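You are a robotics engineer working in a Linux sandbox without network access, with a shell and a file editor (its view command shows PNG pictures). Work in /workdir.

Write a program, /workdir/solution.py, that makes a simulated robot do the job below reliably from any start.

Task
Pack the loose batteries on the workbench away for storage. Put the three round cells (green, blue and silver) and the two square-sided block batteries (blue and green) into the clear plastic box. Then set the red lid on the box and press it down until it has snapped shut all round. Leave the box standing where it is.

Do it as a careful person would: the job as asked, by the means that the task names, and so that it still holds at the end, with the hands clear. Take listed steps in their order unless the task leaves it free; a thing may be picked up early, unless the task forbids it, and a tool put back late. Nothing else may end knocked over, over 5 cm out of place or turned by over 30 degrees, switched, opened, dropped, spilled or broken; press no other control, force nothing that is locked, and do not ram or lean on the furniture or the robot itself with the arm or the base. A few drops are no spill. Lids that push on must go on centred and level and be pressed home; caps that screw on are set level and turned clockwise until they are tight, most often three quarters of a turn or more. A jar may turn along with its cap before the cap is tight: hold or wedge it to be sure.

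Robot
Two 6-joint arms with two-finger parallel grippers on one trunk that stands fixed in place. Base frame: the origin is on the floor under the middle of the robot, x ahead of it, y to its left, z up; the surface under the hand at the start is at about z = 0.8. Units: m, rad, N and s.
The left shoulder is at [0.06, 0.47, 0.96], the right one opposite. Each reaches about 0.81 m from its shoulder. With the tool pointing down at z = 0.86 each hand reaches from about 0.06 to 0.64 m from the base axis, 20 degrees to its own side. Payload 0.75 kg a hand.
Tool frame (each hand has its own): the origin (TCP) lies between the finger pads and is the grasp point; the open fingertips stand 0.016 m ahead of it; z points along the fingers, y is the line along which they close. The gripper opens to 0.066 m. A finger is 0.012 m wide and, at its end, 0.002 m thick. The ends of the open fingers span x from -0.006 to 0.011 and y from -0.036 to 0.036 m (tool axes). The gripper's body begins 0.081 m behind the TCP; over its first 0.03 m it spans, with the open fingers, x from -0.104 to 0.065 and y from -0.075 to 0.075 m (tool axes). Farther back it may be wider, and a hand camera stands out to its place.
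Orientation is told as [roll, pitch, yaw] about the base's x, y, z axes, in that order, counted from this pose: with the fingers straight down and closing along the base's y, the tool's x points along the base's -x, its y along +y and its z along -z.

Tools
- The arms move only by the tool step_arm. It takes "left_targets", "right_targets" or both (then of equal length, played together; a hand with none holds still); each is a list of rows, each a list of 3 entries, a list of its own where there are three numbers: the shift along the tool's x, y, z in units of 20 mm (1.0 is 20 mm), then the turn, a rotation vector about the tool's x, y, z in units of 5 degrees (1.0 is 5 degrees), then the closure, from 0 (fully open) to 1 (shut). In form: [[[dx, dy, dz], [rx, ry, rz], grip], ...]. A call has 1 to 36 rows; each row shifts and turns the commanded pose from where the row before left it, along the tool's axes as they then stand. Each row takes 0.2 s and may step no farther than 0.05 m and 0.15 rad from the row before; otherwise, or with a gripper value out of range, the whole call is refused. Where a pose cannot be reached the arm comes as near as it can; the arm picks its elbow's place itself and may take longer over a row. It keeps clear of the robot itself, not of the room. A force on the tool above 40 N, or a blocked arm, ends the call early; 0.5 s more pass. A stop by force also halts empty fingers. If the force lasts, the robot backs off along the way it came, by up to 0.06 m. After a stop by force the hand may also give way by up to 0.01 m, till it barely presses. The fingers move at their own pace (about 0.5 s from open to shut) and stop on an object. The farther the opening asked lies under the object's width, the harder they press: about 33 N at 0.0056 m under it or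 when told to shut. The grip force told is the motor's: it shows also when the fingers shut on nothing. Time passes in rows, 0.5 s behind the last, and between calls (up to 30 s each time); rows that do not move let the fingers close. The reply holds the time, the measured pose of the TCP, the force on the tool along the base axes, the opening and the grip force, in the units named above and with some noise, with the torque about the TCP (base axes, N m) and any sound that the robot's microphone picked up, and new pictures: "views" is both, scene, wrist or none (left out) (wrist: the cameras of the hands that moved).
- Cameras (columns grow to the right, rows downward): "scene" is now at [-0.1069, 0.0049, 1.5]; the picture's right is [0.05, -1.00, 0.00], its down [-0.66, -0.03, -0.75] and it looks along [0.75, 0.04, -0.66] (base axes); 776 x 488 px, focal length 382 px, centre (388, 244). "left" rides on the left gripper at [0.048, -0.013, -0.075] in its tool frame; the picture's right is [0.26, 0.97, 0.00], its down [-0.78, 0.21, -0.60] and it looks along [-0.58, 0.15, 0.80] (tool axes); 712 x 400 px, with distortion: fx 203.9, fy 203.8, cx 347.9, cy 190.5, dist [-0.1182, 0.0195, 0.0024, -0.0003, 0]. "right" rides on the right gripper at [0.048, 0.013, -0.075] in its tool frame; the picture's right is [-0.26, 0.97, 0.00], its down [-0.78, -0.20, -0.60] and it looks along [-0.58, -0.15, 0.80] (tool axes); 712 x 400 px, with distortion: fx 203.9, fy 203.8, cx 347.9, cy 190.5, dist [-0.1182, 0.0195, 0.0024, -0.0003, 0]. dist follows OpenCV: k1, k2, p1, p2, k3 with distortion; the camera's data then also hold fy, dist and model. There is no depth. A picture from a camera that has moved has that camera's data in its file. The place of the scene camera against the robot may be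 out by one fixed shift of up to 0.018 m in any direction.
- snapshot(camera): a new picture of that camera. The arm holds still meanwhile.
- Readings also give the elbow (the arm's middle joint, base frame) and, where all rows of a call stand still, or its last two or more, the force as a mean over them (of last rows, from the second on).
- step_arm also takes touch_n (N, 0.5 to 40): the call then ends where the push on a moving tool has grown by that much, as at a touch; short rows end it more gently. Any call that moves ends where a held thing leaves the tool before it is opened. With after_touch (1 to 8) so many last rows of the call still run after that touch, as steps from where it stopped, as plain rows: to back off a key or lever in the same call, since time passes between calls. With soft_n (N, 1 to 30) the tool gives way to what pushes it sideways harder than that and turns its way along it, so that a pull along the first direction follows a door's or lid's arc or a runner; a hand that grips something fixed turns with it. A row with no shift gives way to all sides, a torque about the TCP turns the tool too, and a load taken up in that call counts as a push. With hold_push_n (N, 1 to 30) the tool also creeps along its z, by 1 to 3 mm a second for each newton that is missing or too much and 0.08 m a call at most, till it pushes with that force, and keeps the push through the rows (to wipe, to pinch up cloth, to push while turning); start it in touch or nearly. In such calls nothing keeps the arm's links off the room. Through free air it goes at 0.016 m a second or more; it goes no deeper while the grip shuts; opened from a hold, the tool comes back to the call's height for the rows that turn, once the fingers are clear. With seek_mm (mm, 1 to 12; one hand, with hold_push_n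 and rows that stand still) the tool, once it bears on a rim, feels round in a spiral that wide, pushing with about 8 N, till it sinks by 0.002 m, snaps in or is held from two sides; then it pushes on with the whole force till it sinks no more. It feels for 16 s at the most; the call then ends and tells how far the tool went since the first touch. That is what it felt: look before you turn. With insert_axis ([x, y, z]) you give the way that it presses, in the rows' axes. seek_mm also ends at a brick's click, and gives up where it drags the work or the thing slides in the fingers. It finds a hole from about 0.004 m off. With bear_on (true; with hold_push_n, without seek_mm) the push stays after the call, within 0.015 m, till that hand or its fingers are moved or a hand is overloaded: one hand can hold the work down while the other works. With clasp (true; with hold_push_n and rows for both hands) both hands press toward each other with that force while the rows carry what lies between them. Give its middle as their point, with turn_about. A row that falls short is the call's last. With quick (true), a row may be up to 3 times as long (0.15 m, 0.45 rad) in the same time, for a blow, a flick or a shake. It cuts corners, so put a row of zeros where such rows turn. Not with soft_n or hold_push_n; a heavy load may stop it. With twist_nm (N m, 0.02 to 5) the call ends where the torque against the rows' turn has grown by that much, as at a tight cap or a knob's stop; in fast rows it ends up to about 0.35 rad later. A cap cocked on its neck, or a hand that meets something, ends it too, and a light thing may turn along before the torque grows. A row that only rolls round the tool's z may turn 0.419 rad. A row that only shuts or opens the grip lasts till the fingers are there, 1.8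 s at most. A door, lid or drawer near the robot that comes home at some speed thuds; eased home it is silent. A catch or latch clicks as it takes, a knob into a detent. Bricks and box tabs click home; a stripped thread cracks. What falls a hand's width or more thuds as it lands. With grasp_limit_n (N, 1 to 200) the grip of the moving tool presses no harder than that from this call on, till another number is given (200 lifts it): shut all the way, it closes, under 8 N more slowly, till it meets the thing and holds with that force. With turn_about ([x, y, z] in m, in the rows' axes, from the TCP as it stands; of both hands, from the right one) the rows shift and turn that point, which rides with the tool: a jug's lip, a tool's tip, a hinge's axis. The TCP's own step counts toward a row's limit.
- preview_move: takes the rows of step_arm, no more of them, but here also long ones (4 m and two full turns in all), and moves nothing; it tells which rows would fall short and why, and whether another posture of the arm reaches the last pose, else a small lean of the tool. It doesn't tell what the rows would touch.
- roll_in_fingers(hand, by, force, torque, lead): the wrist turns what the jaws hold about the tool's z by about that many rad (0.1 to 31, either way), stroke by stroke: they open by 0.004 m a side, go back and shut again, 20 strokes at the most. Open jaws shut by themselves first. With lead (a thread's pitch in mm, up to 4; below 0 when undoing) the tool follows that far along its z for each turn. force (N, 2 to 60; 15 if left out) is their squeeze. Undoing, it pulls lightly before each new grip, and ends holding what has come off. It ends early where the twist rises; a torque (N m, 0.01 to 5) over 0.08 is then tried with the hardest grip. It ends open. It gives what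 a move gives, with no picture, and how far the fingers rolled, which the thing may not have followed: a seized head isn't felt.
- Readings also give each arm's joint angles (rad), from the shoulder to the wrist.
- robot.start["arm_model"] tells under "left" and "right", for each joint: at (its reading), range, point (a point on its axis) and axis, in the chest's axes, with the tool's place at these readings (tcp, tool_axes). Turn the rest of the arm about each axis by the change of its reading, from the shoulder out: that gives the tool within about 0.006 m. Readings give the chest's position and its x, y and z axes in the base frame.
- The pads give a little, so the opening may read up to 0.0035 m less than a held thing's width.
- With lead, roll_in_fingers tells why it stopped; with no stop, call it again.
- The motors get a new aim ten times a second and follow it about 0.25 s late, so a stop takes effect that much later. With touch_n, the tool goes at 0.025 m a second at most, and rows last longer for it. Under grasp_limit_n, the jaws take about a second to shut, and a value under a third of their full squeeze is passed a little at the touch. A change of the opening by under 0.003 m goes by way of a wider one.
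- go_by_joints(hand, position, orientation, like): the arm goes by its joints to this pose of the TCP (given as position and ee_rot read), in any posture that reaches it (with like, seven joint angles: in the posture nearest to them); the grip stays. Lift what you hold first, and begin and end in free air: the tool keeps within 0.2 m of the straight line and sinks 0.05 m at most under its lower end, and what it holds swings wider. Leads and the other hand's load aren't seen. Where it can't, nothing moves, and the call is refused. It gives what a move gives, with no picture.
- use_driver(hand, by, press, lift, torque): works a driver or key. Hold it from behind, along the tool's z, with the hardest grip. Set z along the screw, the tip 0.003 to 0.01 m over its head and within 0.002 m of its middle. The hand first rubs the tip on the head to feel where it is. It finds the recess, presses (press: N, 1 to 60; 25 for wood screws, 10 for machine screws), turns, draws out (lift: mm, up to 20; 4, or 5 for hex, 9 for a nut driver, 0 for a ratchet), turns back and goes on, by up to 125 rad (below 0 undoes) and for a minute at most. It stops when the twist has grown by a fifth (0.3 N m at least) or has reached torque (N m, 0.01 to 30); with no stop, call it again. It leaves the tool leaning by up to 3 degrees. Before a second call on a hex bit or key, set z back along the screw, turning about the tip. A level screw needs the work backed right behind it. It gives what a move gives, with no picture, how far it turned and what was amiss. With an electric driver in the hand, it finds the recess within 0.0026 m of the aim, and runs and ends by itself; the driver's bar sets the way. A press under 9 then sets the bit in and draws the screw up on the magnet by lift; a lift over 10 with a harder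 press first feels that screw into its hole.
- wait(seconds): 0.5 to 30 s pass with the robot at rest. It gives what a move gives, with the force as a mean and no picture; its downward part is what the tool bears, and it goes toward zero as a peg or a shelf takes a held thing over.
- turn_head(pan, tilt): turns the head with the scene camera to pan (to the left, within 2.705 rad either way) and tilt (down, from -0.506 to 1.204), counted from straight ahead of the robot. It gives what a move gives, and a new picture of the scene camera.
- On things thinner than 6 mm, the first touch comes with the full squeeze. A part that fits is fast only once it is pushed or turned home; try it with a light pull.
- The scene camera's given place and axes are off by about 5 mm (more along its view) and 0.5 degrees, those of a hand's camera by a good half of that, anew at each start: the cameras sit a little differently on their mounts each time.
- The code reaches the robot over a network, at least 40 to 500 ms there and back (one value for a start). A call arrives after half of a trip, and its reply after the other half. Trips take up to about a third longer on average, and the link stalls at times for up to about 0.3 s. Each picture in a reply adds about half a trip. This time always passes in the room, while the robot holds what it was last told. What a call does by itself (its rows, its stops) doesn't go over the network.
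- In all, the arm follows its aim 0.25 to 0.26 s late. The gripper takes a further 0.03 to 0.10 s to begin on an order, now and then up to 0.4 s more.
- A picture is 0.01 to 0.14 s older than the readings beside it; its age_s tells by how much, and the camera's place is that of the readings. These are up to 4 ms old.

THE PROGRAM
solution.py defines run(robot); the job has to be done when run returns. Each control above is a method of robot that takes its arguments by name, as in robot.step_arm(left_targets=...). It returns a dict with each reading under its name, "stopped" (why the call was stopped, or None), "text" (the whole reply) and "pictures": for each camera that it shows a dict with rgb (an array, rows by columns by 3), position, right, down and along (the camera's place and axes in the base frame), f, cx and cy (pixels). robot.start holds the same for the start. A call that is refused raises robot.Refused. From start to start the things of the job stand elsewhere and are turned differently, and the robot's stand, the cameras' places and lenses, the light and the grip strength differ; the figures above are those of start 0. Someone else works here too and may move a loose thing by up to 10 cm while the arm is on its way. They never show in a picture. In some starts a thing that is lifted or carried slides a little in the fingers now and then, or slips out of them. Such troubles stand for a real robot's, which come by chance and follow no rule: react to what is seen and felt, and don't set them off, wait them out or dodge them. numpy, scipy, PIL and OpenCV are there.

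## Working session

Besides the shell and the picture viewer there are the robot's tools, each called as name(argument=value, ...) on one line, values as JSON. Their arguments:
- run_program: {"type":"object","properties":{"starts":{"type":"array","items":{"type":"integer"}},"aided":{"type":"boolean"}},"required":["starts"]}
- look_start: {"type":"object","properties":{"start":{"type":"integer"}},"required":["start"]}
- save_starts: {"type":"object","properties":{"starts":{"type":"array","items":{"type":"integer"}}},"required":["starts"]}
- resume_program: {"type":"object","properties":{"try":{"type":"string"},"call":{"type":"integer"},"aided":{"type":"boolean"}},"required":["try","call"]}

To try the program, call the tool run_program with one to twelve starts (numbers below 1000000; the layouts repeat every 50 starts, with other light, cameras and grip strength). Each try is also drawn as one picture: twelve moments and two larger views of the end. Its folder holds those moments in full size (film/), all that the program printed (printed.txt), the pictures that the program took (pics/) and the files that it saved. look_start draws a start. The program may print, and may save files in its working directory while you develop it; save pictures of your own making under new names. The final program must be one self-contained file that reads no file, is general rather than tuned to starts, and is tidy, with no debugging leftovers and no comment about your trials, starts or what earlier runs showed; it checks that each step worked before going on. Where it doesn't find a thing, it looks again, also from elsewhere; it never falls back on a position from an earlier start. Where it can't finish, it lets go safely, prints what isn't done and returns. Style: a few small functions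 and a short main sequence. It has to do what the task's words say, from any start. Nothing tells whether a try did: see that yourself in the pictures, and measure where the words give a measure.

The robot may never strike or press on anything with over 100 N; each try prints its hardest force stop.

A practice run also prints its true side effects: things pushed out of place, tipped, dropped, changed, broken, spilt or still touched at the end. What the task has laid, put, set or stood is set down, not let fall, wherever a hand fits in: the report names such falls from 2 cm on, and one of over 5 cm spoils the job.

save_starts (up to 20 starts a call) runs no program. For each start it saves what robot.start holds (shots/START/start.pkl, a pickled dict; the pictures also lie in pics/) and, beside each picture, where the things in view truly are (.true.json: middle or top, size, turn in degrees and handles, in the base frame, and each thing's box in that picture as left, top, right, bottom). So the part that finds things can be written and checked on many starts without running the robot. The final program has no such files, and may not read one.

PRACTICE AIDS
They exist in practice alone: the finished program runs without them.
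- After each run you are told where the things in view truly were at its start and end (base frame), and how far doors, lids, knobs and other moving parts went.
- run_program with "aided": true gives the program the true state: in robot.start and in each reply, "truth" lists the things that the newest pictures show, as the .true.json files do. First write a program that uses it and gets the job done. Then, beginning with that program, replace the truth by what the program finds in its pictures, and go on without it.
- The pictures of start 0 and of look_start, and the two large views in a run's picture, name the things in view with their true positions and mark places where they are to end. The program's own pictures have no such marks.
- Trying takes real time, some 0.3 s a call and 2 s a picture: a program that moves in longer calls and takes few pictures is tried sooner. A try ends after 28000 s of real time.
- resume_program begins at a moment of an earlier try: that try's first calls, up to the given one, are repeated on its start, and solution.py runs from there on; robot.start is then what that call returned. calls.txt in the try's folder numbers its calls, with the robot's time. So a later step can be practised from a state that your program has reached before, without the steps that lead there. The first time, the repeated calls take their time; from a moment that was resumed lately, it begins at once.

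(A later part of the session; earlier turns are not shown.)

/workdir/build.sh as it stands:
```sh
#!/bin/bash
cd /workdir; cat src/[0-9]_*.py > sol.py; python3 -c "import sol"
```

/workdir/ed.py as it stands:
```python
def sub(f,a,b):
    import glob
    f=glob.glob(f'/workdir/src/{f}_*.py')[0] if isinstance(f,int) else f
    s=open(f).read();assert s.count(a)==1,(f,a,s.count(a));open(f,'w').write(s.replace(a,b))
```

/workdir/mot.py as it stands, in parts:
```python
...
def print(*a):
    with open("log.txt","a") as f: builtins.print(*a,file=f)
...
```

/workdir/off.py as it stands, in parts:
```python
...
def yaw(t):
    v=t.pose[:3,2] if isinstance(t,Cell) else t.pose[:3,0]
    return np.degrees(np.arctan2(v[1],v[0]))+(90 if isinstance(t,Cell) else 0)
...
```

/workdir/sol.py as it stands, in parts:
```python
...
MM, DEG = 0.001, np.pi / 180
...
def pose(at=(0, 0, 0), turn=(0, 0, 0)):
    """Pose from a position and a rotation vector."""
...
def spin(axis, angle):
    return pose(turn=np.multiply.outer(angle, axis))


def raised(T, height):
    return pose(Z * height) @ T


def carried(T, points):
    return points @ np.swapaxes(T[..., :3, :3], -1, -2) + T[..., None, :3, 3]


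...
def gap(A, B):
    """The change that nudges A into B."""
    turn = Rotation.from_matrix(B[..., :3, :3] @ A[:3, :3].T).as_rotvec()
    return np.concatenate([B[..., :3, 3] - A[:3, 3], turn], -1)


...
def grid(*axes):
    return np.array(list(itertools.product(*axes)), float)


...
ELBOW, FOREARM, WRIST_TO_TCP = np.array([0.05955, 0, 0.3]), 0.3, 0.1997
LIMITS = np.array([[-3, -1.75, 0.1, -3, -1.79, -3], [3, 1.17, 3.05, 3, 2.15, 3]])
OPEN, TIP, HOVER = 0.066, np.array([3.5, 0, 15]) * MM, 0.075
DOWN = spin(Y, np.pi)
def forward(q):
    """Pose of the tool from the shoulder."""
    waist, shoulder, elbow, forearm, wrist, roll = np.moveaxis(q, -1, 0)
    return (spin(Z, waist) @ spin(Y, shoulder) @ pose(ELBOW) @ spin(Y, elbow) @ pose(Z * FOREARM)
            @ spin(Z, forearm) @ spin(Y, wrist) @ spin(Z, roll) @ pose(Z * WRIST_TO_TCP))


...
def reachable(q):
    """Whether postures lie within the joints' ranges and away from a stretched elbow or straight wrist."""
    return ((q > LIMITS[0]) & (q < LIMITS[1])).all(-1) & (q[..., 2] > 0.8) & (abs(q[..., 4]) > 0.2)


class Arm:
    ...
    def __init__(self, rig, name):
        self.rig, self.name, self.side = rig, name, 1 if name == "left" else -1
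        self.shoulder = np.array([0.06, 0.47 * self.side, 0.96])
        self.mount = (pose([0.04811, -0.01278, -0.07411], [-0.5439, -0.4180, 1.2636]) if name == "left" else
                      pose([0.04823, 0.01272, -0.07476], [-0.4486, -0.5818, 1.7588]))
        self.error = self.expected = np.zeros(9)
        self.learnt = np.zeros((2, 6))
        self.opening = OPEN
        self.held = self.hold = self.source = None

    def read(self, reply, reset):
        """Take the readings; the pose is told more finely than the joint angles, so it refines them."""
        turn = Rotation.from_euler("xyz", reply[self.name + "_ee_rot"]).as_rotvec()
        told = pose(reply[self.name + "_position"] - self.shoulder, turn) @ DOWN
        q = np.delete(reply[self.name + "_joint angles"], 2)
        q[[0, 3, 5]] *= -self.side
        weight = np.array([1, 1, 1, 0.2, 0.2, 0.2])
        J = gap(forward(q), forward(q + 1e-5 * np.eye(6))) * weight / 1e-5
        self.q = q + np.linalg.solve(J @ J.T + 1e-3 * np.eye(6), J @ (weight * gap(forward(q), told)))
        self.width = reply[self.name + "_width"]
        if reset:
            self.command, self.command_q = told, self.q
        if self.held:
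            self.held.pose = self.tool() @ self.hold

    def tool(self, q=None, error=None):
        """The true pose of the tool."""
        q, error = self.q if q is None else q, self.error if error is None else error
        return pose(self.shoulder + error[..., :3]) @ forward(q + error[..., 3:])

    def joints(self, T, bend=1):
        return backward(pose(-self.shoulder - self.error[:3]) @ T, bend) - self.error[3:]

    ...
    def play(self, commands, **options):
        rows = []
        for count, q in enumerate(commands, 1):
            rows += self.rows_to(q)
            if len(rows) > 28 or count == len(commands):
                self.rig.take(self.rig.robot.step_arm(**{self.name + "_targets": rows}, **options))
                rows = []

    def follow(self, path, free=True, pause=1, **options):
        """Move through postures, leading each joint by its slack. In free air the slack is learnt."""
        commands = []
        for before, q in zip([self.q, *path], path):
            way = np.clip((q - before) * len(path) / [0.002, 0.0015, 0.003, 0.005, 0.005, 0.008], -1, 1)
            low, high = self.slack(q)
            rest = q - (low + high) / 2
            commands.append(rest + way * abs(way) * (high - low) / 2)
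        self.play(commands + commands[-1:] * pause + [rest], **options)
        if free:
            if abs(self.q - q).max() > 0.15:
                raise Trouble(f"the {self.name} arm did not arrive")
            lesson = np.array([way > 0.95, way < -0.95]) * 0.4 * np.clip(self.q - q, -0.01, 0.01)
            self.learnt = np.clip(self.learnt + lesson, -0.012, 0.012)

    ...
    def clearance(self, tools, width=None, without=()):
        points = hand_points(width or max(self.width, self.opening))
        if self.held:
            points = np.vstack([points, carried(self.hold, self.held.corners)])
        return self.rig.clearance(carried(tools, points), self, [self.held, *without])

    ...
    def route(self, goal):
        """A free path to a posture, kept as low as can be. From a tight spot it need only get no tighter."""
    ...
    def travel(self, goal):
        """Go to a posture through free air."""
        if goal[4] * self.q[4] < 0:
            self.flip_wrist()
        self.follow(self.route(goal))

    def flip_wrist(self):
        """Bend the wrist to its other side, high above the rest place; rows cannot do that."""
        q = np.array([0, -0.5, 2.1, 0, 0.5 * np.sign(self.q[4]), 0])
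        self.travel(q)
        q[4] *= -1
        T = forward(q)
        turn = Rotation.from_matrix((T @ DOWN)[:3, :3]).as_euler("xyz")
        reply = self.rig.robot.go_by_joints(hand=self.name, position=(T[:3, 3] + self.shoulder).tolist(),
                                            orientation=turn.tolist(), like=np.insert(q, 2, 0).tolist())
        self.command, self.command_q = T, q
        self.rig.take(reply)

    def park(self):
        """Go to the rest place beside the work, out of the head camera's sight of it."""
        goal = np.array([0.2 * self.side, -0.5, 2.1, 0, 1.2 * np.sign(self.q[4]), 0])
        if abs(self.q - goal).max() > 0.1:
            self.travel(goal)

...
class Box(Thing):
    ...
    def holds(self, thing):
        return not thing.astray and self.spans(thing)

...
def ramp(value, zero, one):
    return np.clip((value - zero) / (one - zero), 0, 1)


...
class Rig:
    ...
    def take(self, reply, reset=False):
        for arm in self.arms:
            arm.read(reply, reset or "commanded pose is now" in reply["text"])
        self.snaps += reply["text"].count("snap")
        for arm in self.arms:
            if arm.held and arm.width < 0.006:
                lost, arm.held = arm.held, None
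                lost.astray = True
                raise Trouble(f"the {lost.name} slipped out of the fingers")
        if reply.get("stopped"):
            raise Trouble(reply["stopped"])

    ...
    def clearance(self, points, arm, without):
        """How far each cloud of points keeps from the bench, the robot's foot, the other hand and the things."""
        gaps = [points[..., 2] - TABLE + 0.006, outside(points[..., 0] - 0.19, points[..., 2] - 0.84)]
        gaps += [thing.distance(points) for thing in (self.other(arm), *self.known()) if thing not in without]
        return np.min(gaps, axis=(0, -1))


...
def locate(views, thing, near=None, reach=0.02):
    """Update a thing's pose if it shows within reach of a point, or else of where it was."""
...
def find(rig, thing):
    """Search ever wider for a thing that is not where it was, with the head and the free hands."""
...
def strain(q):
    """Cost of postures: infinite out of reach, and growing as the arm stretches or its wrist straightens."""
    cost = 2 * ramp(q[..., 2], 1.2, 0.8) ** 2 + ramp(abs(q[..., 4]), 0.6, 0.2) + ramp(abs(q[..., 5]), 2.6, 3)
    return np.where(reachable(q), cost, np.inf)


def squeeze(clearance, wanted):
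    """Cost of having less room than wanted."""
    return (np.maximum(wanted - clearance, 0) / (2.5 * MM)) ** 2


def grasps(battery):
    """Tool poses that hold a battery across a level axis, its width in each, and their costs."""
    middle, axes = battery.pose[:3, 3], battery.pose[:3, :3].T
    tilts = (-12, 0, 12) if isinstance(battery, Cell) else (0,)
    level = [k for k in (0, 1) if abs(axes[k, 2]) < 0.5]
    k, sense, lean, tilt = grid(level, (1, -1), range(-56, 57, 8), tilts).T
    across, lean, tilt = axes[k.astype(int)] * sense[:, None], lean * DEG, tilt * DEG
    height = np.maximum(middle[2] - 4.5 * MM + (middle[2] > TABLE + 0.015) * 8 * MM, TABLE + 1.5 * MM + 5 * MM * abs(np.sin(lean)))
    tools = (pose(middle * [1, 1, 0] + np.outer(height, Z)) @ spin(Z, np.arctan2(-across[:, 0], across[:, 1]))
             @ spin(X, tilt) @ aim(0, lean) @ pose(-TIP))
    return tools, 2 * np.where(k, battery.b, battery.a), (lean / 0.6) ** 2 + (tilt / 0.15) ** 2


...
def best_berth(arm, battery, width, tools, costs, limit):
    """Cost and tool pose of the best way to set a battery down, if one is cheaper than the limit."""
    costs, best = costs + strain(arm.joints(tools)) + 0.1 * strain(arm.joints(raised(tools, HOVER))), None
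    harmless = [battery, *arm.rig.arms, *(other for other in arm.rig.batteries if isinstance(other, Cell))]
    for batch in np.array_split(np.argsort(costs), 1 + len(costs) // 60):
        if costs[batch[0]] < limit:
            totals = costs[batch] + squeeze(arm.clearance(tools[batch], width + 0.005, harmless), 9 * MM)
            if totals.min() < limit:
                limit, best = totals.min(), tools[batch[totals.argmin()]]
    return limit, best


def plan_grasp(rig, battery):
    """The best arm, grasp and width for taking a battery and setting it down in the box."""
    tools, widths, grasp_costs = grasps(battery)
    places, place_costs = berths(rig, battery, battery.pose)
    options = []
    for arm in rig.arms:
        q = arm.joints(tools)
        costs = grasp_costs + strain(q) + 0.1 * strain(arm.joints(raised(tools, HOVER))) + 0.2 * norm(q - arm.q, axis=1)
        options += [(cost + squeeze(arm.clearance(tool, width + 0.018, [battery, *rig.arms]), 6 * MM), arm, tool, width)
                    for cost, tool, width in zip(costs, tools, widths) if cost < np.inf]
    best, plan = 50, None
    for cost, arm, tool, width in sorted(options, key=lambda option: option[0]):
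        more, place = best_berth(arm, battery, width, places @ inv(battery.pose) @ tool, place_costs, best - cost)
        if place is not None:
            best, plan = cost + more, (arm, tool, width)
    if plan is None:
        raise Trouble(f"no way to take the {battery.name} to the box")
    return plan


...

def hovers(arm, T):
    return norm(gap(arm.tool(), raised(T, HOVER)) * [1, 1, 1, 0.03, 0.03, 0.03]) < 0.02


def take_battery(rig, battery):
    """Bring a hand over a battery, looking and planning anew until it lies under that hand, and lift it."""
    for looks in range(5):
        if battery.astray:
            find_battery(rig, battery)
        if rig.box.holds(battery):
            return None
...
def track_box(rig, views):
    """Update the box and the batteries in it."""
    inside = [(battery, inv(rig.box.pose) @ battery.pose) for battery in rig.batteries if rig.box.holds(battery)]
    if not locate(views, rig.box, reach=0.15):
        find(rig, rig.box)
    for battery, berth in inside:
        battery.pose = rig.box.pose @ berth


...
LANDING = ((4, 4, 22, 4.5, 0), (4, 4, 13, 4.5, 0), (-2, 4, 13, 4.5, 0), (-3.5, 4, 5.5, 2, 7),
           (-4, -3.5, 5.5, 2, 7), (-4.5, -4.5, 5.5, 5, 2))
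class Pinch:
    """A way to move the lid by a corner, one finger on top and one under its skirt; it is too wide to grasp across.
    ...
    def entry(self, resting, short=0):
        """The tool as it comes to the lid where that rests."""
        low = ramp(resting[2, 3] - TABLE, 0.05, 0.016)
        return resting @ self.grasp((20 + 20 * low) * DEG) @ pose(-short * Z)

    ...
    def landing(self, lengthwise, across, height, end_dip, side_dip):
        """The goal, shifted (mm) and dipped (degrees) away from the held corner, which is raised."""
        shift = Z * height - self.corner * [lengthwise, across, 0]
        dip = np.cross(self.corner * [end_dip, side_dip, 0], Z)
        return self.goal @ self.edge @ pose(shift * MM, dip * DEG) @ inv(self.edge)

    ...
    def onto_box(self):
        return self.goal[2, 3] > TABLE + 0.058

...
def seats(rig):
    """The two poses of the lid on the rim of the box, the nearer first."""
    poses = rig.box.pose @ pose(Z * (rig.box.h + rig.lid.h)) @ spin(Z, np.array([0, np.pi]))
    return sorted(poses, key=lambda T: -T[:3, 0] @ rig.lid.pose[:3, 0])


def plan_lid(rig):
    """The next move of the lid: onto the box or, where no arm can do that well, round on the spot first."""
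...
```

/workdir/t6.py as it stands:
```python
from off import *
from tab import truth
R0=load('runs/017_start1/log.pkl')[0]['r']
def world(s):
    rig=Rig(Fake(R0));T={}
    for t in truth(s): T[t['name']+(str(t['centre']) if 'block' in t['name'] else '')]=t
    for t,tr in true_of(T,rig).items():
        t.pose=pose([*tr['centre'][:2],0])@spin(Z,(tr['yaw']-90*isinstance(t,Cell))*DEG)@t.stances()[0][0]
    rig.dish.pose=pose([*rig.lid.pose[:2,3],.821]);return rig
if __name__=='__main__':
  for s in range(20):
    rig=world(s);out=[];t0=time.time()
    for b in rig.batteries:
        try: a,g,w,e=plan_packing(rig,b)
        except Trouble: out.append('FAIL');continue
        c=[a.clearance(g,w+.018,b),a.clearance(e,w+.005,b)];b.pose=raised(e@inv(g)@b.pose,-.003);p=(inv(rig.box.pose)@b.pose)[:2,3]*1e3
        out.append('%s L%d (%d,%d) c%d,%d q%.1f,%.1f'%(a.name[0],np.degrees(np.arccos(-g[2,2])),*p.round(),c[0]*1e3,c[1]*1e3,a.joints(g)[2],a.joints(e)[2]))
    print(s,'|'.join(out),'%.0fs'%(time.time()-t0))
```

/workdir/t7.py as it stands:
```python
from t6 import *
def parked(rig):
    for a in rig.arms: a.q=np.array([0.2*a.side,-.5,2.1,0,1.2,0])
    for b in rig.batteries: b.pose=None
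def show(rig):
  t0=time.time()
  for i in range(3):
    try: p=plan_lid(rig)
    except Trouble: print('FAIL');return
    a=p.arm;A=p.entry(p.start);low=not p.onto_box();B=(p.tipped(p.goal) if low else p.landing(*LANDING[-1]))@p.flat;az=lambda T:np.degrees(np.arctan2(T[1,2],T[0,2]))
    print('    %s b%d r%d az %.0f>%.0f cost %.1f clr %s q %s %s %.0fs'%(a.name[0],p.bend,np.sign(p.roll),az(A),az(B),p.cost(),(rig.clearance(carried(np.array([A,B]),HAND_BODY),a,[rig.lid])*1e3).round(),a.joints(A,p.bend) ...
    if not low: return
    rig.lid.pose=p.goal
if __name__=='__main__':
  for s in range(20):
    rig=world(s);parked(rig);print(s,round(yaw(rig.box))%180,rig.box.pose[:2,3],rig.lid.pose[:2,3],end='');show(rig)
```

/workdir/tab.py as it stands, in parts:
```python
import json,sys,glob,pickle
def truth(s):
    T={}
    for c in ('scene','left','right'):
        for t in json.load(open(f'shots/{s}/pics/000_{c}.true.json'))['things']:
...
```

```bash
cd /workdir && cat > e1.py <<'E'
from ed import sub
sub(2,'''LIMITS = np.array([[-3, -1.75, 0.1, -3, -1.79, -3], [3, 1.17, 3.05, 3, 2.15, 3]])''',
'''LIMITS = np.array([[-3.04, -1.8, 0.05, -3.04, -1.82, -3.04], [3.04, 1.21, 3.09, 3.04, 2.19, 3.04]])''')
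sub(2,'''    return ((q > LIMITS[0]) & (q < LIMITS[1])).all(-1) &''','''    return (np.minimum(q - LIMITS[0], LIMITS[1] - q).min(-1) > 0.04) &''')
sub(2,'''            self.command, self.command_q = told, self.q
''','''            self.command, self.command_q, self.anchored = told, self.q, False
''')
sub(2,'''            commands.append(rest + way * abs(way) * (high - low) / 2)
        self.play(commands + commands[-1:] * pause + [rest], **options)''','''            commands.append(rest + way * abs(way) * (high - low) / 2)
        self.play(np.clip(commands + commands[-1:] * pause + [rest], *LIMITS), **options)''')
sub(2,'''np.clip(self.learnt + lesson, -0.012, 0.012)''','''np.clip(self.learnt + lesson, -0.018, 0.018)''')
sub(2,'''        self.follow(self.route(goal))

    def flip_wrist(self):
        """Bend the wrist to its other side, high above the rest place; rows cannot do that."""
        q = np.array([0, -0.5, 2.1, 0, 0.5 * np.sign(self.q[4]), 0])
        self.travel(q)
        q[4] *= -1
        T = forward(q)
        turn = Rotation.from_matrix((T @ DOWN)[:3, :3]).as_euler("xyz")
        reply = self.rig.robot.go_by_joints(hand=self.name, position=(T[:3, 3] + self.shoulder).tolist(),
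                                            orientation=turn.tolist(), like=np.insert(q, 2, 0).tolist())
        self.command, self.command_q = T, q
        self.rig.take(reply)
''','''        self.follow(self.route(goal))
        if not self.anchored:
            self.jump(self.command_q)

    def jump(self, q):
        """Go to a posture by the joints. This anchors the commanded pose, which no reading tells."""
        T = forward(q)
        turn = Rotation.from_matrix((T @ DOWN)[:3, :3]).as_euler("xyz")
        reply = self.rig.robot.go_by_joints(hand=self.name, position=(T[:3, 3] + self.shoulder).tolist(),
                                            orientation=turn.tolist(), like=np.insert(q * self.senses, 2, 0).tolist())
        self.command, self.command_q, self.anchored = T, q, True
        self.rig.take(reply)

    def flip_wrist(self):
        """Bend the wrist to its other side, high above the rest place; rows cannot do that."""
        q = np.array([0, -0.5, 2.1, 0, 0.5 * np.sign(self.q[4]), 0])
        self.travel(q)
        self.jump(q * [1, 1, 1, 1, -1, 1])
''')
sub(2,'''        q = np.delete(reply[self.name + "_joint angles"], 2)
        q[[0, 3, 5]] *= -self.side
''','''        q = np.delete(reply[self.name + "_joint angles"], 2) * self.senses
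''')
sub(2,'''        self.shoulder = np.array([0.06, 0.47 * self.side, 0.96])
''','''        self.shoulder = np.array([0.06, 0.47 * self.side, 0.96])
        self.senses = np.array([-self.side, 1, 1, -self.side, 1, -self.side])
''')
sub(5,'''            arm.read(reply, reset or "commanded pose is now" in reply["text"])
''','''            arm.read(reply, reset or "commanded pose is now" in reply["text"])
            arm.anchored &= f"{arm.name} hand out of reach" not in reply["text"]
''')
sub(7,'''    """Cost of postures: infinite out of reach, and growing as the arm stretches or its wrist straightens."""
    cost = 2 * ramp(q[..., 2], 1.2, 0.8) ** 2 + ramp(abs(q[..., 4]), 0.6, 0.2) + ramp(abs(q[..., 5]), 2.6, 3)
''','''    """Cost of postures: infinite out of reach, and growing as the arm straightens or a joint nears its end."""
    _, shoulder, elbow, forearm, wrist, roll = np.moveaxis(abs(q), -1, 0)
    cost = (4 * ramp(shoulder, 1.02, 1.17) ** 2 + 2 * ramp(elbow, 1.2, 0.8) ** 2 + 3 * ramp(forearm, 2.7, 3) ** 2
            + ramp(wrist, 0.6, 0.2) + ramp(roll, 2.6, 3))
''')
sub(7,'''def hovers(arm, T):
    return norm(gap(arm.tool(), raised(T, HOVER)) * [1, 1, 1, 0.03, 0.03, 0.03]) < 0.02


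''','')
sub(7,'''def grasps(battery):''','''def hovers(arm, T):
    return norm(gap(arm.tool(), raised(T, HOVER)) * [1, 1, 1, 0.03, 0.03, 0.03], axis=-1) < 0.02


def effort(arm, tools):
    """Cost of coming down onto tool poses; those that the hand hovers over already are favoured."""
    return strain(arm.joints(tools)) + 0.1 * strain(arm.joints(raised(tools, HOVER))) + 2 * ~hovers(arm, tools)


def grasps(battery):''')
sub(7,'''costs + strain(arm.joints(tools)) + 0.1 * strain(arm.joints(raised(tools, HOVER))), None''','''costs + effort(arm, tools), None''')
sub(7,'''        q = arm.joints(tools)
        costs = grasp_costs + strain(q) + 0.1 * strain(arm.joints(raised(tools, HOVER))) + 0.2 * norm(q - arm.q, axis=1)
''','''        costs = grasp_costs + effort(arm, tools) + 0.2 * norm(arm.joints(tools) - arm.q, axis=1)
''')
sub(7,'''    inside = [(battery, inv(rig.box.pose) @ battery.pose) for battery in rig.batteries if rig.box.holds(battery)]
    if not locate(views, rig.box, reach=0.15):
        find(rig, rig.box)
    for battery, berth in inside:
        battery.pose = rig.box.pose @ berth
''','''    box = rig.box
    before, inside = box.pose, list(filter(box.holds, rig.batteries))
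    if not locate(views, box, reach=0.15):
        find(rig, box)
    if box.pose[:3, 0] @ before[:3, 0] < 0:
        box.pose = box.pose @ spin(Z, np.pi)
    for battery in inside:
        battery.pose = box.pose @ inv(before) @ battery.pose
''')
E
python3 e1.py && ./build.sh && cat > t21.py <<'E'
from t7 import *
for s in range(int(sys.argv[1]),int(sys.argv[2])):
    rig=world(s);parked(rig);print(s,round(yaw(rig.box))%180,end=' ')
    for i in range(3):
        try: p=plan_lid(rig)
        except Trouble: print('FAIL');break
        a=p.arm
        if p.onto_box():
            B=p.landing(*LANDING[-1]);qs=np.array([a.joints(B@p.edge@spin(Z,d*DEG)@inv(p.edge)@p.flat,p.bend) for d in (0,7,-7)])
            print('%s b%d cost %.1f'%(a.name[0],p.bend,p.cost()),qs[0,1:].round(2),'margin %.2f elbow %.2f'%(np.minimum(qs-LIMITS[0],LIMITS[1]-qs).min(),qs[:,2].min()));break
        print('[%s b%d %.1f turn %.0f]'%(a.name[0],p.bend,p.cost(),gap(p.start,p.goal)[5]/DEG),end=' ');rig.lid.pose=p.goal
E
(python3 t21.py 0 10 > /tmp/a & python3 t21.py 10 20 > /tmp/b; wait; cat /tmp/a /tmp/b)
```

```text
Traceback (most recent call last):
  File "/workdir/e1.py", line 2, in <module>
    sub(2,'''LIMITS = np.array([[-3, -1.75, 0.1, -3, -1.79, -3], [3, 1.17, 3.05, 3, 2.15, 3]])''',
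    ~~~^^^^^^^^^^^^^^^^^^^^^^^^^^^^^^^^^^^^^^^^^^^^^^^^^^^^^^^^^^^^^^^^^^^^^^^^^^^^^^^^^^^^^^^^^^^
  File "/workdir/ed.py", line 4, in sub
    s=open(f).read();assert s.count(a)==1,(f,a,s.count(a));open(f,'w').write(s.replace(a,b))
                            ^^^^^^^^^^^^^
AssertionError: ('/workdir/src/2_arm.py', 'LIMITS = np.array([[-3, -1.75, 0.1, -3, -1.79, -3], [3, 1.17, 3.05, 3, 2.15, 3]])', 0)
python3.13: can't open file '/workdir/t21.py': [Errno 2] No such file or directory
python3.13: can't open file '/workdir/t21.py': [Errno 2] No such file or directory
```

```bash
cd /workdir && cat > ed.py <<'E'
import glob
def sub(f,a,b):
    fs=[g for g in (glob.glob('/workdir/src/[1-9]_*.py') if isinstance(f,int) else [f]) if a in open(g).read()]
    assert len(fs)==1,(fs,a)
    s=open(fs[0]).read();assert s.count(a)==1,(fs,a,s.count(a));open(fs[0],'w').write(s.replace(a,b))
E
python3 e1.py && ./build.sh; cat > t21.py <<'E'
from t7 import *
for s in range(int(sys.argv[1]),int(sys.argv[2])):
    rig=world(s);parked(rig);print(s,round(yaw(rig.box))%180,end=' ')
    for i in range(3):
        try: p=plan_lid(rig)
        except Trouble: print('FAIL');break
        a=p.arm
        if p.onto_box():
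            B=p.landing(*LANDING[-1]);qs=np.array([a.joints(B@p.edge@spin(Z,d*DEG)@inv(p.edge)@p.flat,p.bend) for d in (0,7,-7)])
            print('%s b%d cost %.1f'%(a.name[0],p.bend,p.cost()),qs[0,1:].round(2),'margin %.2f elbow %.2f'%(np.minimum(qs-LIMITS[0],LIMITS[1]-qs).min(),qs[:,2].min()));break
        print('[%s b%d %.1f turn %.0f]'%(a.name[0],p.bend,p.cost(),gap(p.start,p.goal)[5]/DEG),end=' ');rig.lid.pose=p.goal
E
(python3 t21.py 0 10 > /tmp/a & python3 t21.py 10 20 > /tmp/b; wait; cat /tmp/a /tmp/b)
```

```text
0 9 [r b1 0.4 turn -30] r b-1 cost 2.5 [ 0.48  2.4   0.14 -1.14  1.57] margin 0.67 elbow 2.38
1 54 [r b1 1.7 turn -55] l b1 cost 4.4 [ 0.52  2.28 -1.76  1.31  1.23] margin 0.66 elbow 2.18
2 112 [r b1 1.9 turn 80] l b-1 cost 1.8 [ 0.65  1.92  1.39 -1.24  0.99] margin 0.50 elbow 1.81
3 4 [r b1 0.5 turn 30] r b1 cost 2.3 [ 1.    1.14  1.37  1.57 -0.63] margin 0.12 elbow 0.95
4 154 r b1 cost 5.1 [ 1.12  0.88  1.41  1.5  -0.45] margin -0.06 elbow 0.58
5 98 r b1 cost 1.2 [0.47 2.43 2.83 1.16 1.64] margin -0.02 elbow 2.40
6 99 r b1 cost 1.9 [ 0.5   2.33  2.86  1.09 -1.51] margin -0.05 elbow 2.29
7 117 [r b1 0.7 turn 55] l b-1 cost 19.6 [ 0.57  2.13  1.03 -1.14  1.18] margin 0.61 elbow 2.05
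8 90 r b1 cost 0.6 [0.46 2.46 2.74 1.19 1.65] margin 0.06 elbow 2.42
9 91 r b-1 cost 8.2 [ 0.43  2.63 -0.23 -1.31  1.58] margin 0.45 elbow 2.60
10 7 [r b1 0.7 turn 55] r b1 cost 6.3 [1.11 0.93 1.28 1.75 2.58] margin -0.02 elbow 0.67
11 90 r b1 cost 0.5 [ 0.86  1.45  1.52  1.36 -0.71] margin 0.28 elbow 1.30
12 90 r b1 cost 1.5 [0.5  2.34 2.87 1.09 1.64] margin -0.06 elbow 2.31
13 109 r b1 cost 0.5 [0.98 1.19 1.21 1.77 2.48] margin 0.15 elbow 1.02
14 171 [r b1 0.6 turn 55] r b1 cost 3.3 [1.08 0.99 1.48 1.37 2.62] margin 0.02 elbow 0.75
15 170 [r b1 0.6 turn 55] r b1 cost 2.6 [1.05 1.05 1.51 1.34 2.59] margin 0.06 elbow 0.82
16 5 [r b1 0.7 turn 55] r b1 cost 4.0 [1.07 1.01 1.28 1.73 2.54] margin 0.04 elbow 0.79
17 147 [r b1 1.9 turn 80] l b-1 cost 3.4 [ 0.53  2.24  0.13 -1.02  1.51] margin 0.67 elbow 2.23
18 178 [r b1 0.5 turn 30] r b1 cost 2.0 [1.03 1.08 1.35 1.6  2.55] margin 0.08 elbow 0.87
19 35 r b1 cost 1.1 [ 0.49  2.35  2.83  1.1  -1.47] margin -0.02 elbow 2.31
```

```bash
cd /workdir && cat t6.py | head -30; cat > t22.py <<'E'
from t7 import *
# landing options alone
for s in map(int,sys.argv[1:]):
    rig=world(s);parked(rig);print(s,round(yaw(rig.box))%180,rig.box.pose[:2,3]);R=[]
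    for o in itertools.product(seats(rig)[:1], rig.arms, (1, -1), grid((1, -1), (1, -1), (0,))):
      best=[]
      for o2 in itertools.product(np.arange(28, 53, 8) * DEG, (np.pi / 2, -np.pi / 2)):
        p=Pinch(rig.lid,rig.lid.pose,*o,*o2);a=p.arm;B=p.landing(*LANDING[-1]);T=B@p.flat
        qs=np.array([a.joints(B@p.edge@spin(Z,d*DEG)@inv(p.edge)@p.flat,p.bend) for d in (0,7,-7)])
        tools=np.array([T,T@pose(-.03*Z)]);c=strain(a.joints(tools,p.bend)).max();b=rig.clearance(carried(tools,HAND_BODY),a,[rig.lid]).min()
        best.append((c+squeeze(b,.014),'   %s b%d %s a%.0f r%d strain %.1f body %.0f %s m %.2f'%(a.name[0],p.bend,o[3][:2],o2[0]/DEG,np.sign(o2[1]),c,b/MM,qs[0,1:].round(2),np.minimum(qs-LIMITS[0],LIMITS[1]-qs).min())))
      R.append(min(best))
    for c,t in sorted(R)[:4]:
        if c<50: print(t)
E
python3 t22.py 4 5 7 9 10 12 14 19
```

```text
from off import *
from tab import truth
R0=load('runs/017_start1/log.pkl')[0]['r']
def world(s):
    rig=Rig(Fake(R0));T={}
    for t in truth(s): T[t['name']+(str(t['centre']) if 'block' in t['name'] else '')]=t
    for t,tr in true_of(T,rig).items():
        t.pose=pose([*tr['centre'][:2],0])@spin(Z,(tr['yaw']-90*isinstance(t,Cell))*DEG)@t.stances()[0][0]
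    rig.dish.pose=pose([*rig.lid.pose[:2,3],.821]);return rig
if __name__=='__main__':
  for s in range(20):
    rig=world(s);out=[];t0=time.time()
    for b in rig.batteries:
        try: a,g,w,e=plan_packing(rig,b)
        except Trouble: out.append('FAIL');continue
        c=[a.clearance(g,w+.018,b),a.clearance(e,w+.005,b)];b.pose=raised(e@inv(g)@b.pose,-.003);p=(inv(rig.box.pose)@b.pose)[:2,3]*1e3
        out.append('%s L%d (%d,%d) c%d,%d q%.1f,%.1f'%(a.name[0],np.degrees(np.arccos(-g[2,2])),*p.round(),c[0]*1e3,c[1]*1e3,a.joints(g)[2],a.joints(e)[2]))
    print(s,'|'.join(out),'%.0fs'%(time.time()-t0))
4 154 [0.41 0.04]
   l b-1 [-1.  1.] a28 r-1 strain 0.0 body 19 [ 0.47  2.43  0.15 -1.15 -1.62] m 0.66
   l b1 [-1.  1.] a44 r-1 strain 0.0 body 17 [ 0.5   2.35 -2.47  1.16  1.35] m 0.35
   r b1 [ 1. -1.] a36 r1 strain 3.2 body 11 [ 1.12  0.88  1.41  1.5  -0.45] m -0.06
   r b-1 [ 1. -1.] a36 r1 strain 3.4 body 11 [ 1.12  0.88 -1.73 -1.5   2.69] m -0.06
5 98 [0.32 0.01]
   l b-1 [-1.  1.] a28 r-1 strain 0.0 body 19 [ 0.67  1.87  1.57 -1.35 -2.19] m 0.39
   l b1 [-1.  1.] a28 r-1 strain 0.0 body 19 [ 0.67  1.87 -1.57  1.35  0.95] m 0.49
   r b-1 [ 1. -1.] a28 r-1 strain 0.0 body 15 [ 0.47  2.43 -0.31 -1.16 -1.51] m 0.64
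   r b1 [ 1. -1.] a28 r-1 strain 0.6 body 15 [0.47 2.43 2.83 1.16 1.64] m -0.02
7 117 [ 0.33 -0.04]
   l b-1 [-1.  1.] a28 r-1 strain 0.0 body 19 [ 0.58  2.11  1.05 -1.13 -1.98] m 0.60
   l b1 [-1.  1.] a28 r-1 strain 0.0 body 19 [ 0.58  2.11 -2.09  1.13  1.16] m 0.60
9 91 [ 0.32 -0.05]
   l b-1 [-1.  1.] a28 r-1 strain 0.0 body 19 [ 0.82  1.54  1.62 -1.36 -2.38] m 0.33
   l b1 [-1.  1.] a28 r-1 strain 0.0 body 19 [ 0.82  1.54 -1.52  1.36  0.76] m 0.33
   r b-1 [ 1. -1.] a28 r1 strain 0.0 body 8 [ 0.43  2.63 -0.23 -1.31  1.58] m 0.45
   r b1 [ 1. -1.] a28 r1 strain 1.5 body 8 [ 0.43  2.63  2.91  1.31 -1.56] m -0.08
10 7 [ 0.34 -0.03]
   l b-1 [-1. -1.] a52 r1 strain 0.0 body 17 [ 0.96  1.23  1.7  -1.47  0.67] m 0.17
   l b1 [-1. -1.] a52 r1 strain 0.0 body 17 [ 0.96  1.23 -1.44  1.47 -2.48] m 0.17
   r b1 [-1.  1.] a52 r-1 strain 4.2 body 17 [1.11 0.93 1.28 1.75 2.58] m -0.02
12 90 [0.39 0.  ]
   l b-1 [-1.  1.] a28 r-1 strain 0.0 body 19 [ 0.93  1.29  1.75 -1.51 -2.5 ] m 0.19
   l b-1 [-1. -1.] a28 r-1 strain 0.0 body 19 [ 0.5   2.33  0.3  -1.09 -1.65] m 0.70
   l b1 [-1.  1.] a28 r-1 strain 0.0 body 19 [ 0.93  1.29 -1.39  1.51  0.64] m 0.20
   l b1 [-1. -1.] a52 r-1 strain 0.0 body 17 [0.52 2.3  2.63 1.12 1.78] m 0.18
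14 171 [0.34 0.09]
   r b-1 [ 1. -1.] a52 r-1 strain 1.1 body 17 [ 1.08  0.99 -1.66 -1.37 -0.53] m 0.02
   r b1 [ 1. -1.] a52 r-1 strain 1.2 body 17 [1.08 0.99 1.48 1.37 2.62] m 0.02
   l b1 [1. 1.] a52 r1 strain 2.3 body 17 [ 1.06  1.02 -1.2   1.85 -2.49] m 0.05
19 35 [ 0.39 -0.  ]
   l b-1 [-1. -1.] a28 r-1 strain 0.0 body 19 [ 0.92  1.32  1.74 -1.49 -2.47] m 0.22
   l b1 [-1. -1.] a28 r-1 strain 0.0 body 19 [ 0.92  1.32 -1.41  1.49  0.67] m 0.22
   r b-1 [1. 1.] a28 r-1 strain 0.0 body 19 [ 0.49  2.35 -0.28 -1.1  -1.48] m 0.71
   r b1 [1. 1.] a28 r1 strain 0.6 body 14 [ 0.49  2.35  2.83  1.1  -1.47] m -0.02
```

```bash
cd /workdir && python3 - <<'E'
from ed import sub
sub(7,'''    cost = (4 * ramp(shoulder, 1.02, 1.17) ** 2 + 2 * ramp(elbow, 1.2, 0.8) ** 2 + 3 * ramp(forearm, 2.7, 3) ** 2''','''    cost = (10 * ramp(shoulder, 1.02, 1.17) ** 2 + 2 * ramp(elbow, 1.2, 0.8) ** 2 + 5 * ramp(forearm, 2.6, 3) ** 2''')
sub(8,'''    for turn in np.array([-30, 30, -55, 55, -80, 80]) * DEG:''','''    for turn in sorted(np.arange(-90, 91, 15) * DEG, key=abs)[1:]:''')
E
./build.sh; time (python3 t21.py 0 10 > /tmp/a & python3 t21.py 10 20 > /tmp/b; wait; cat /tmp/a /tmp/b)
```

```text
0 9 [r b1 0.4 turn -30] r b-1 cost 2.5 [ 0.48  2.4   0.14 -1.14  1.57] margin 0.67 elbow 2.38
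1 54 [r b1 1.8 turn -60] l b1 cost 1.4 [ 0.52  2.28 -1.76  1.31  1.23] margin 0.66 elbow 2.18
2 112 [r b1 1.7 turn 75] l b-1 cost 1.9 [ 0.65  1.92  1.39 -1.24  0.99] margin 0.50 elbow 1.81
3 4 [r b1 0.5 turn 30] r b1 cost 2.3 [ 1.    1.14  1.37  1.57 -0.63] margin 0.12 elbow 0.95
4 154 r b1 cost 8.0 [ 1.12  0.88  1.41  1.5  -0.45] margin -0.06 elbow 0.58
5 98 r b-1 cost 1.7 [ 0.47  2.43 -0.31 -1.16 -1.51] margin 0.64 elbow 2.40
6 99 r b-1 cost 2.1 [ 0.5   2.33 -0.29 -1.09  1.64] margin 0.70 elbow 2.29
7 117 [r b1 0.7 turn 60] l b-1 cost 10.8 [ 0.58  2.11  1.05 -1.13 -1.98] margin 0.60 elbow 2.02
8 90 r b1 cost 1.1 [0.46 2.46 2.74 1.19 1.65] margin 0.06 elbow 2.42
9 91 r b-1 cost 8.2 [ 0.43  2.63 -0.23 -1.31  1.58] margin 0.45 elbow 2.60
10 7 [r b1 0.7 turn 60] r b1 cost 10.1 [1.11 0.93 1.28 1.75 2.58] margin -0.02 elbow 0.67
11 90 r b1 cost 0.5 [ 0.86  1.45  1.52  1.36 -0.71] margin 0.28 elbow 1.30
12 90 r b-1 cost 1.5 [ 0.5   2.34 -0.27 -1.09 -1.5 ] margin 0.70 elbow 2.31
13 109 r b1 cost 0.5 [0.98 1.19 1.21 1.77 2.48] margin 0.15 elbow 1.02
14 171 [r b1 0.6 turn 60] r b1 cost 4.2 [1.08 0.99 1.48 1.37 2.62] margin 0.02 elbow 0.75
15 170 [r b1 0.6 turn 60] r b1 cost 2.9 [1.05 1.05 1.51 1.34 2.59] margin 0.06 elbow 0.82
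16 5 [r b1 0.7 turn 60] r b1 cost 5.5 [1.07 1.01 1.28 1.73 2.54] margin 0.04 elbow 0.79
17 147 [r b1 1.6 turn 75] l b-1 cost 2.3 [ 0.53  2.24  0.13 -1.02  1.51] margin 0.67 elbow 2.23
18 178 [r b1 0.5 turn 30] r b1 cost 2.1 [1.03 1.08 1.35 1.6  2.55] margin 0.08 elbow 0.87
19 35 r b1 cost 2.2 [ 0.49  2.35  2.83  1.1  -1.47] margin -0.02 elbow 2.31
real	0m30.587s
user	1m0.217s
sys	0m0.090s
```

```bash
cd /workdir && cat > t23.py <<'E'
from t7 import *
W=[world(s) for s in range(20)]
if sys.argv[1]=='0':
    for w in W: print((np.round((w.box.pose-w.lid.pose)[:2,3]*1e3)).astype(int),round(yaw(w.box))%180,w.lid.pose[:2,3],end='; ')
    print()
for seed in range(int(sys.argv[1]),int(sys.argv[2])):
    rng=np.random.default_rng(seed);rig=world(0);parked(rig)
    L=np.array([rng.choice([.41,.36,.31]),rng.choice([-.24,-.19,-.14])]);rig.lid.pose[:2,3]=L;rig.dish.pose[:2,3]=L
    y=rng.uniform(0,180);rig.box.pose=pose([*(L+[rng.uniform(-.045,.005),rng.uniform(.18,.25)]),.8298],Z*y*DEG);out=[];tot=0
    for i in range(3):
        try: p=plan_lid(rig)
        except Trouble: out.append('FAIL');tot=99;break
        a=p.arm;tot=max(tot,p.cost())
        if p.onto_box():
            B=p.landing(*LANDING[-1]);qs=np.array([a.joints(B@p.edge@spin(Z,d*DEG)@inv(p.edge)@p.flat,p.bend) for d in (0,7,-7)])
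            out.append('%s b%d cost %.1f margin %.2f clr %s'%(a.name[0],p.bend,p.cost(),np.minimum(qs-LIMITS[0],LIMITS[1]-qs).min(),(rig.clearance(carried(np.array([p.entry(p.start),B@p.flat]),HAND_BODY),a,[rig.lid])*1e3).round()));break
        out.append('[%s b%d %.1f turn %.0f]'%(a.name[0],p.bend,p.cost(),gap(p.start,p.goal)[5]/DEG));rig.lid.pose=p.goal
    print('%.1f'%tot,seed,L,rig.box.pose[:2,3],round(y),*out)
E
time (python3 t23.py 0 100 > /tmp/a & python3 t23.py 100 200 > /tmp/b; wait); head -1 /tmp/a; (tail -n+2 /tmp/a; cat /tmp/b) | sort -rn > /tmp/c; head -24 /tmp/c; awk '{n[int($1/3)*3]++} END{for(k in n) print k,n[k]}' /tmp/c | sort -n | paste -sd';'
```

```text
[-28 223] 9 [ 0.41 -0.24]; [-19 202] 54 [ 0.31 -0.14]; [-19 205] 112 [ 0.41 -0.19]; [-30 165] 4 [ 0.31 -0.14]; [  1 184] 154 [ 0.41 -0.14]; [-43 203] 98 [ 0.36 -0.19]; [-40 202] 99 [ 0.41 -0.19]; [-34 204] 117 [ 0.36 -0.24]; [-20 190] 90 [ 0.41 -0.24]; [-42 189] 91 [ 0.36 -0.24]; [-25 162] 7 [ 0.36 -0.19]; [ 12 208] 90 [ 0.31 -0.14]; [-20 190] 90 [ 0.41 -0.19]; [-33 204] 109 [ 0.36 -0.24]; [-17 233] 171 [ 0.36 -0.14]; [-23 238] 170 [ 0.36 -0.14]; [-21 154] 5 [ 0.36 -0.19]; [-24 203] 147 [ 0.41 -0.24]; [-23 182] 178 [ 0.31 -0.14]; [-25 188] 35 [ 0.41 -0.19]; 
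99.0 89 [ 0.31 -0.19] [ 0.3  -0.01] 139 FAIL
99.0 76 [ 0.36 -0.14] [0.35 0.09] 177 FAIL
99.0 59 [ 0.31 -0.19] [0.27 0.02] 149 FAIL
99.0 53 [ 0.31 -0.24] [0.28 0.01] 129 FAIL
99.0 5 [ 0.31 -0.14] [0.29 0.06] 145 FAIL
99.0 3 [ 0.31 -0.24] [ 0.31 -0.02] 43 FAIL
99.0 2 [ 0.31 -0.24] [ 0.31 -0.05] 54 FAIL
99.0 171 [ 0.31 -0.24] [ 0.29 -0.04] 137 FAIL
99.0 164 [ 0.36 -0.24] [ 0.33 -0.05] 64 FAIL
99.0 15 [ 0.31 -0.14] [0.28 0.04] 147 FAIL
99.0 105 [ 0.41 -0.19] [0.37 0.03] 178 FAIL
32.5 92 [ 0.36 -0.19] [0.33 0.01] 14 [r b1 0.8 turn -60] l b1 cost 32.5 margin 0.26 clr [ 1. 17.]
31.3 187 [ 0.36 -0.24] [ 0.34 -0.04] 63 l b-1 cost 31.3 margin 0.67 clr [ 5. 17.]
30.9 193 [ 0.36 -0.19] [ 0.35 -0.  ] 45 l b-1 cost 30.9 margin 0.60 clr [ 6. 17.]
28.6 56 [ 0.36 -0.14] [0.36 0.09] 3 l b-1 cost 28.6 margin 0.01 clr [ 8. 17.]
28.2 145 [ 0.36 -0.19] [0.36 0.  ] 48 l b-1 cost 28.2 margin 0.58 clr [ 1. 17.]
25.9 182 [ 0.31 -0.24] [ 0.29 -0.04] 57 [r b1 0.7 turn -45] l b1 cost 25.9 margin 0.61 clr [ 2. 19.]
20.7 169 [ 0.31 -0.19] [0.29 0.04] 137 [r b1 0.4 turn 15] l b1 cost 20.7 margin 0.58 clr [ 7. 17.]
19.2 24 [ 0.36 -0.24] [ 0.34 -0.02] 73 l b-1 cost 19.2 margin 0.70 clr [ 6. 18.]
18.4 168 [ 0.36 -0.24] [ 0.36 -0.  ] 7 l b-1 cost 18.4 margin -0.04 clr [ 7. 18.]
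18.2 18 [ 0.31 -0.19] [ 0.28 -0.  ] 129 l b1 cost 18.2 margin 0.19 clr [ 7. 19.]
16.5 98 [ 0.36 -0.14] [0.32 0.06] 153 [r b1 0.4 turn 15] l b1 cost 16.5 margin 0.11 clr [ 5. 17.]
15.4 67 [ 0.31 -0.19] [0.29 0.01] 23 [r b1 1.8 turn -60] l b1 cost 15.4 margin 0.40 clr [ 7. 18.]
13.9 86 [ 0.31 -0.19] [0.3  0.02] 32 [r b1 1.8 turn -60] l b1 cost 13.9 margin 0.49 clr [ 7. 18.]
0 111;3 25;6 22;9 15;12 4;15 2;18 4;24 1;27 2;30 3;99 11
real	4m51.664s
user	8m56.236s
sys	0m0.165s
```

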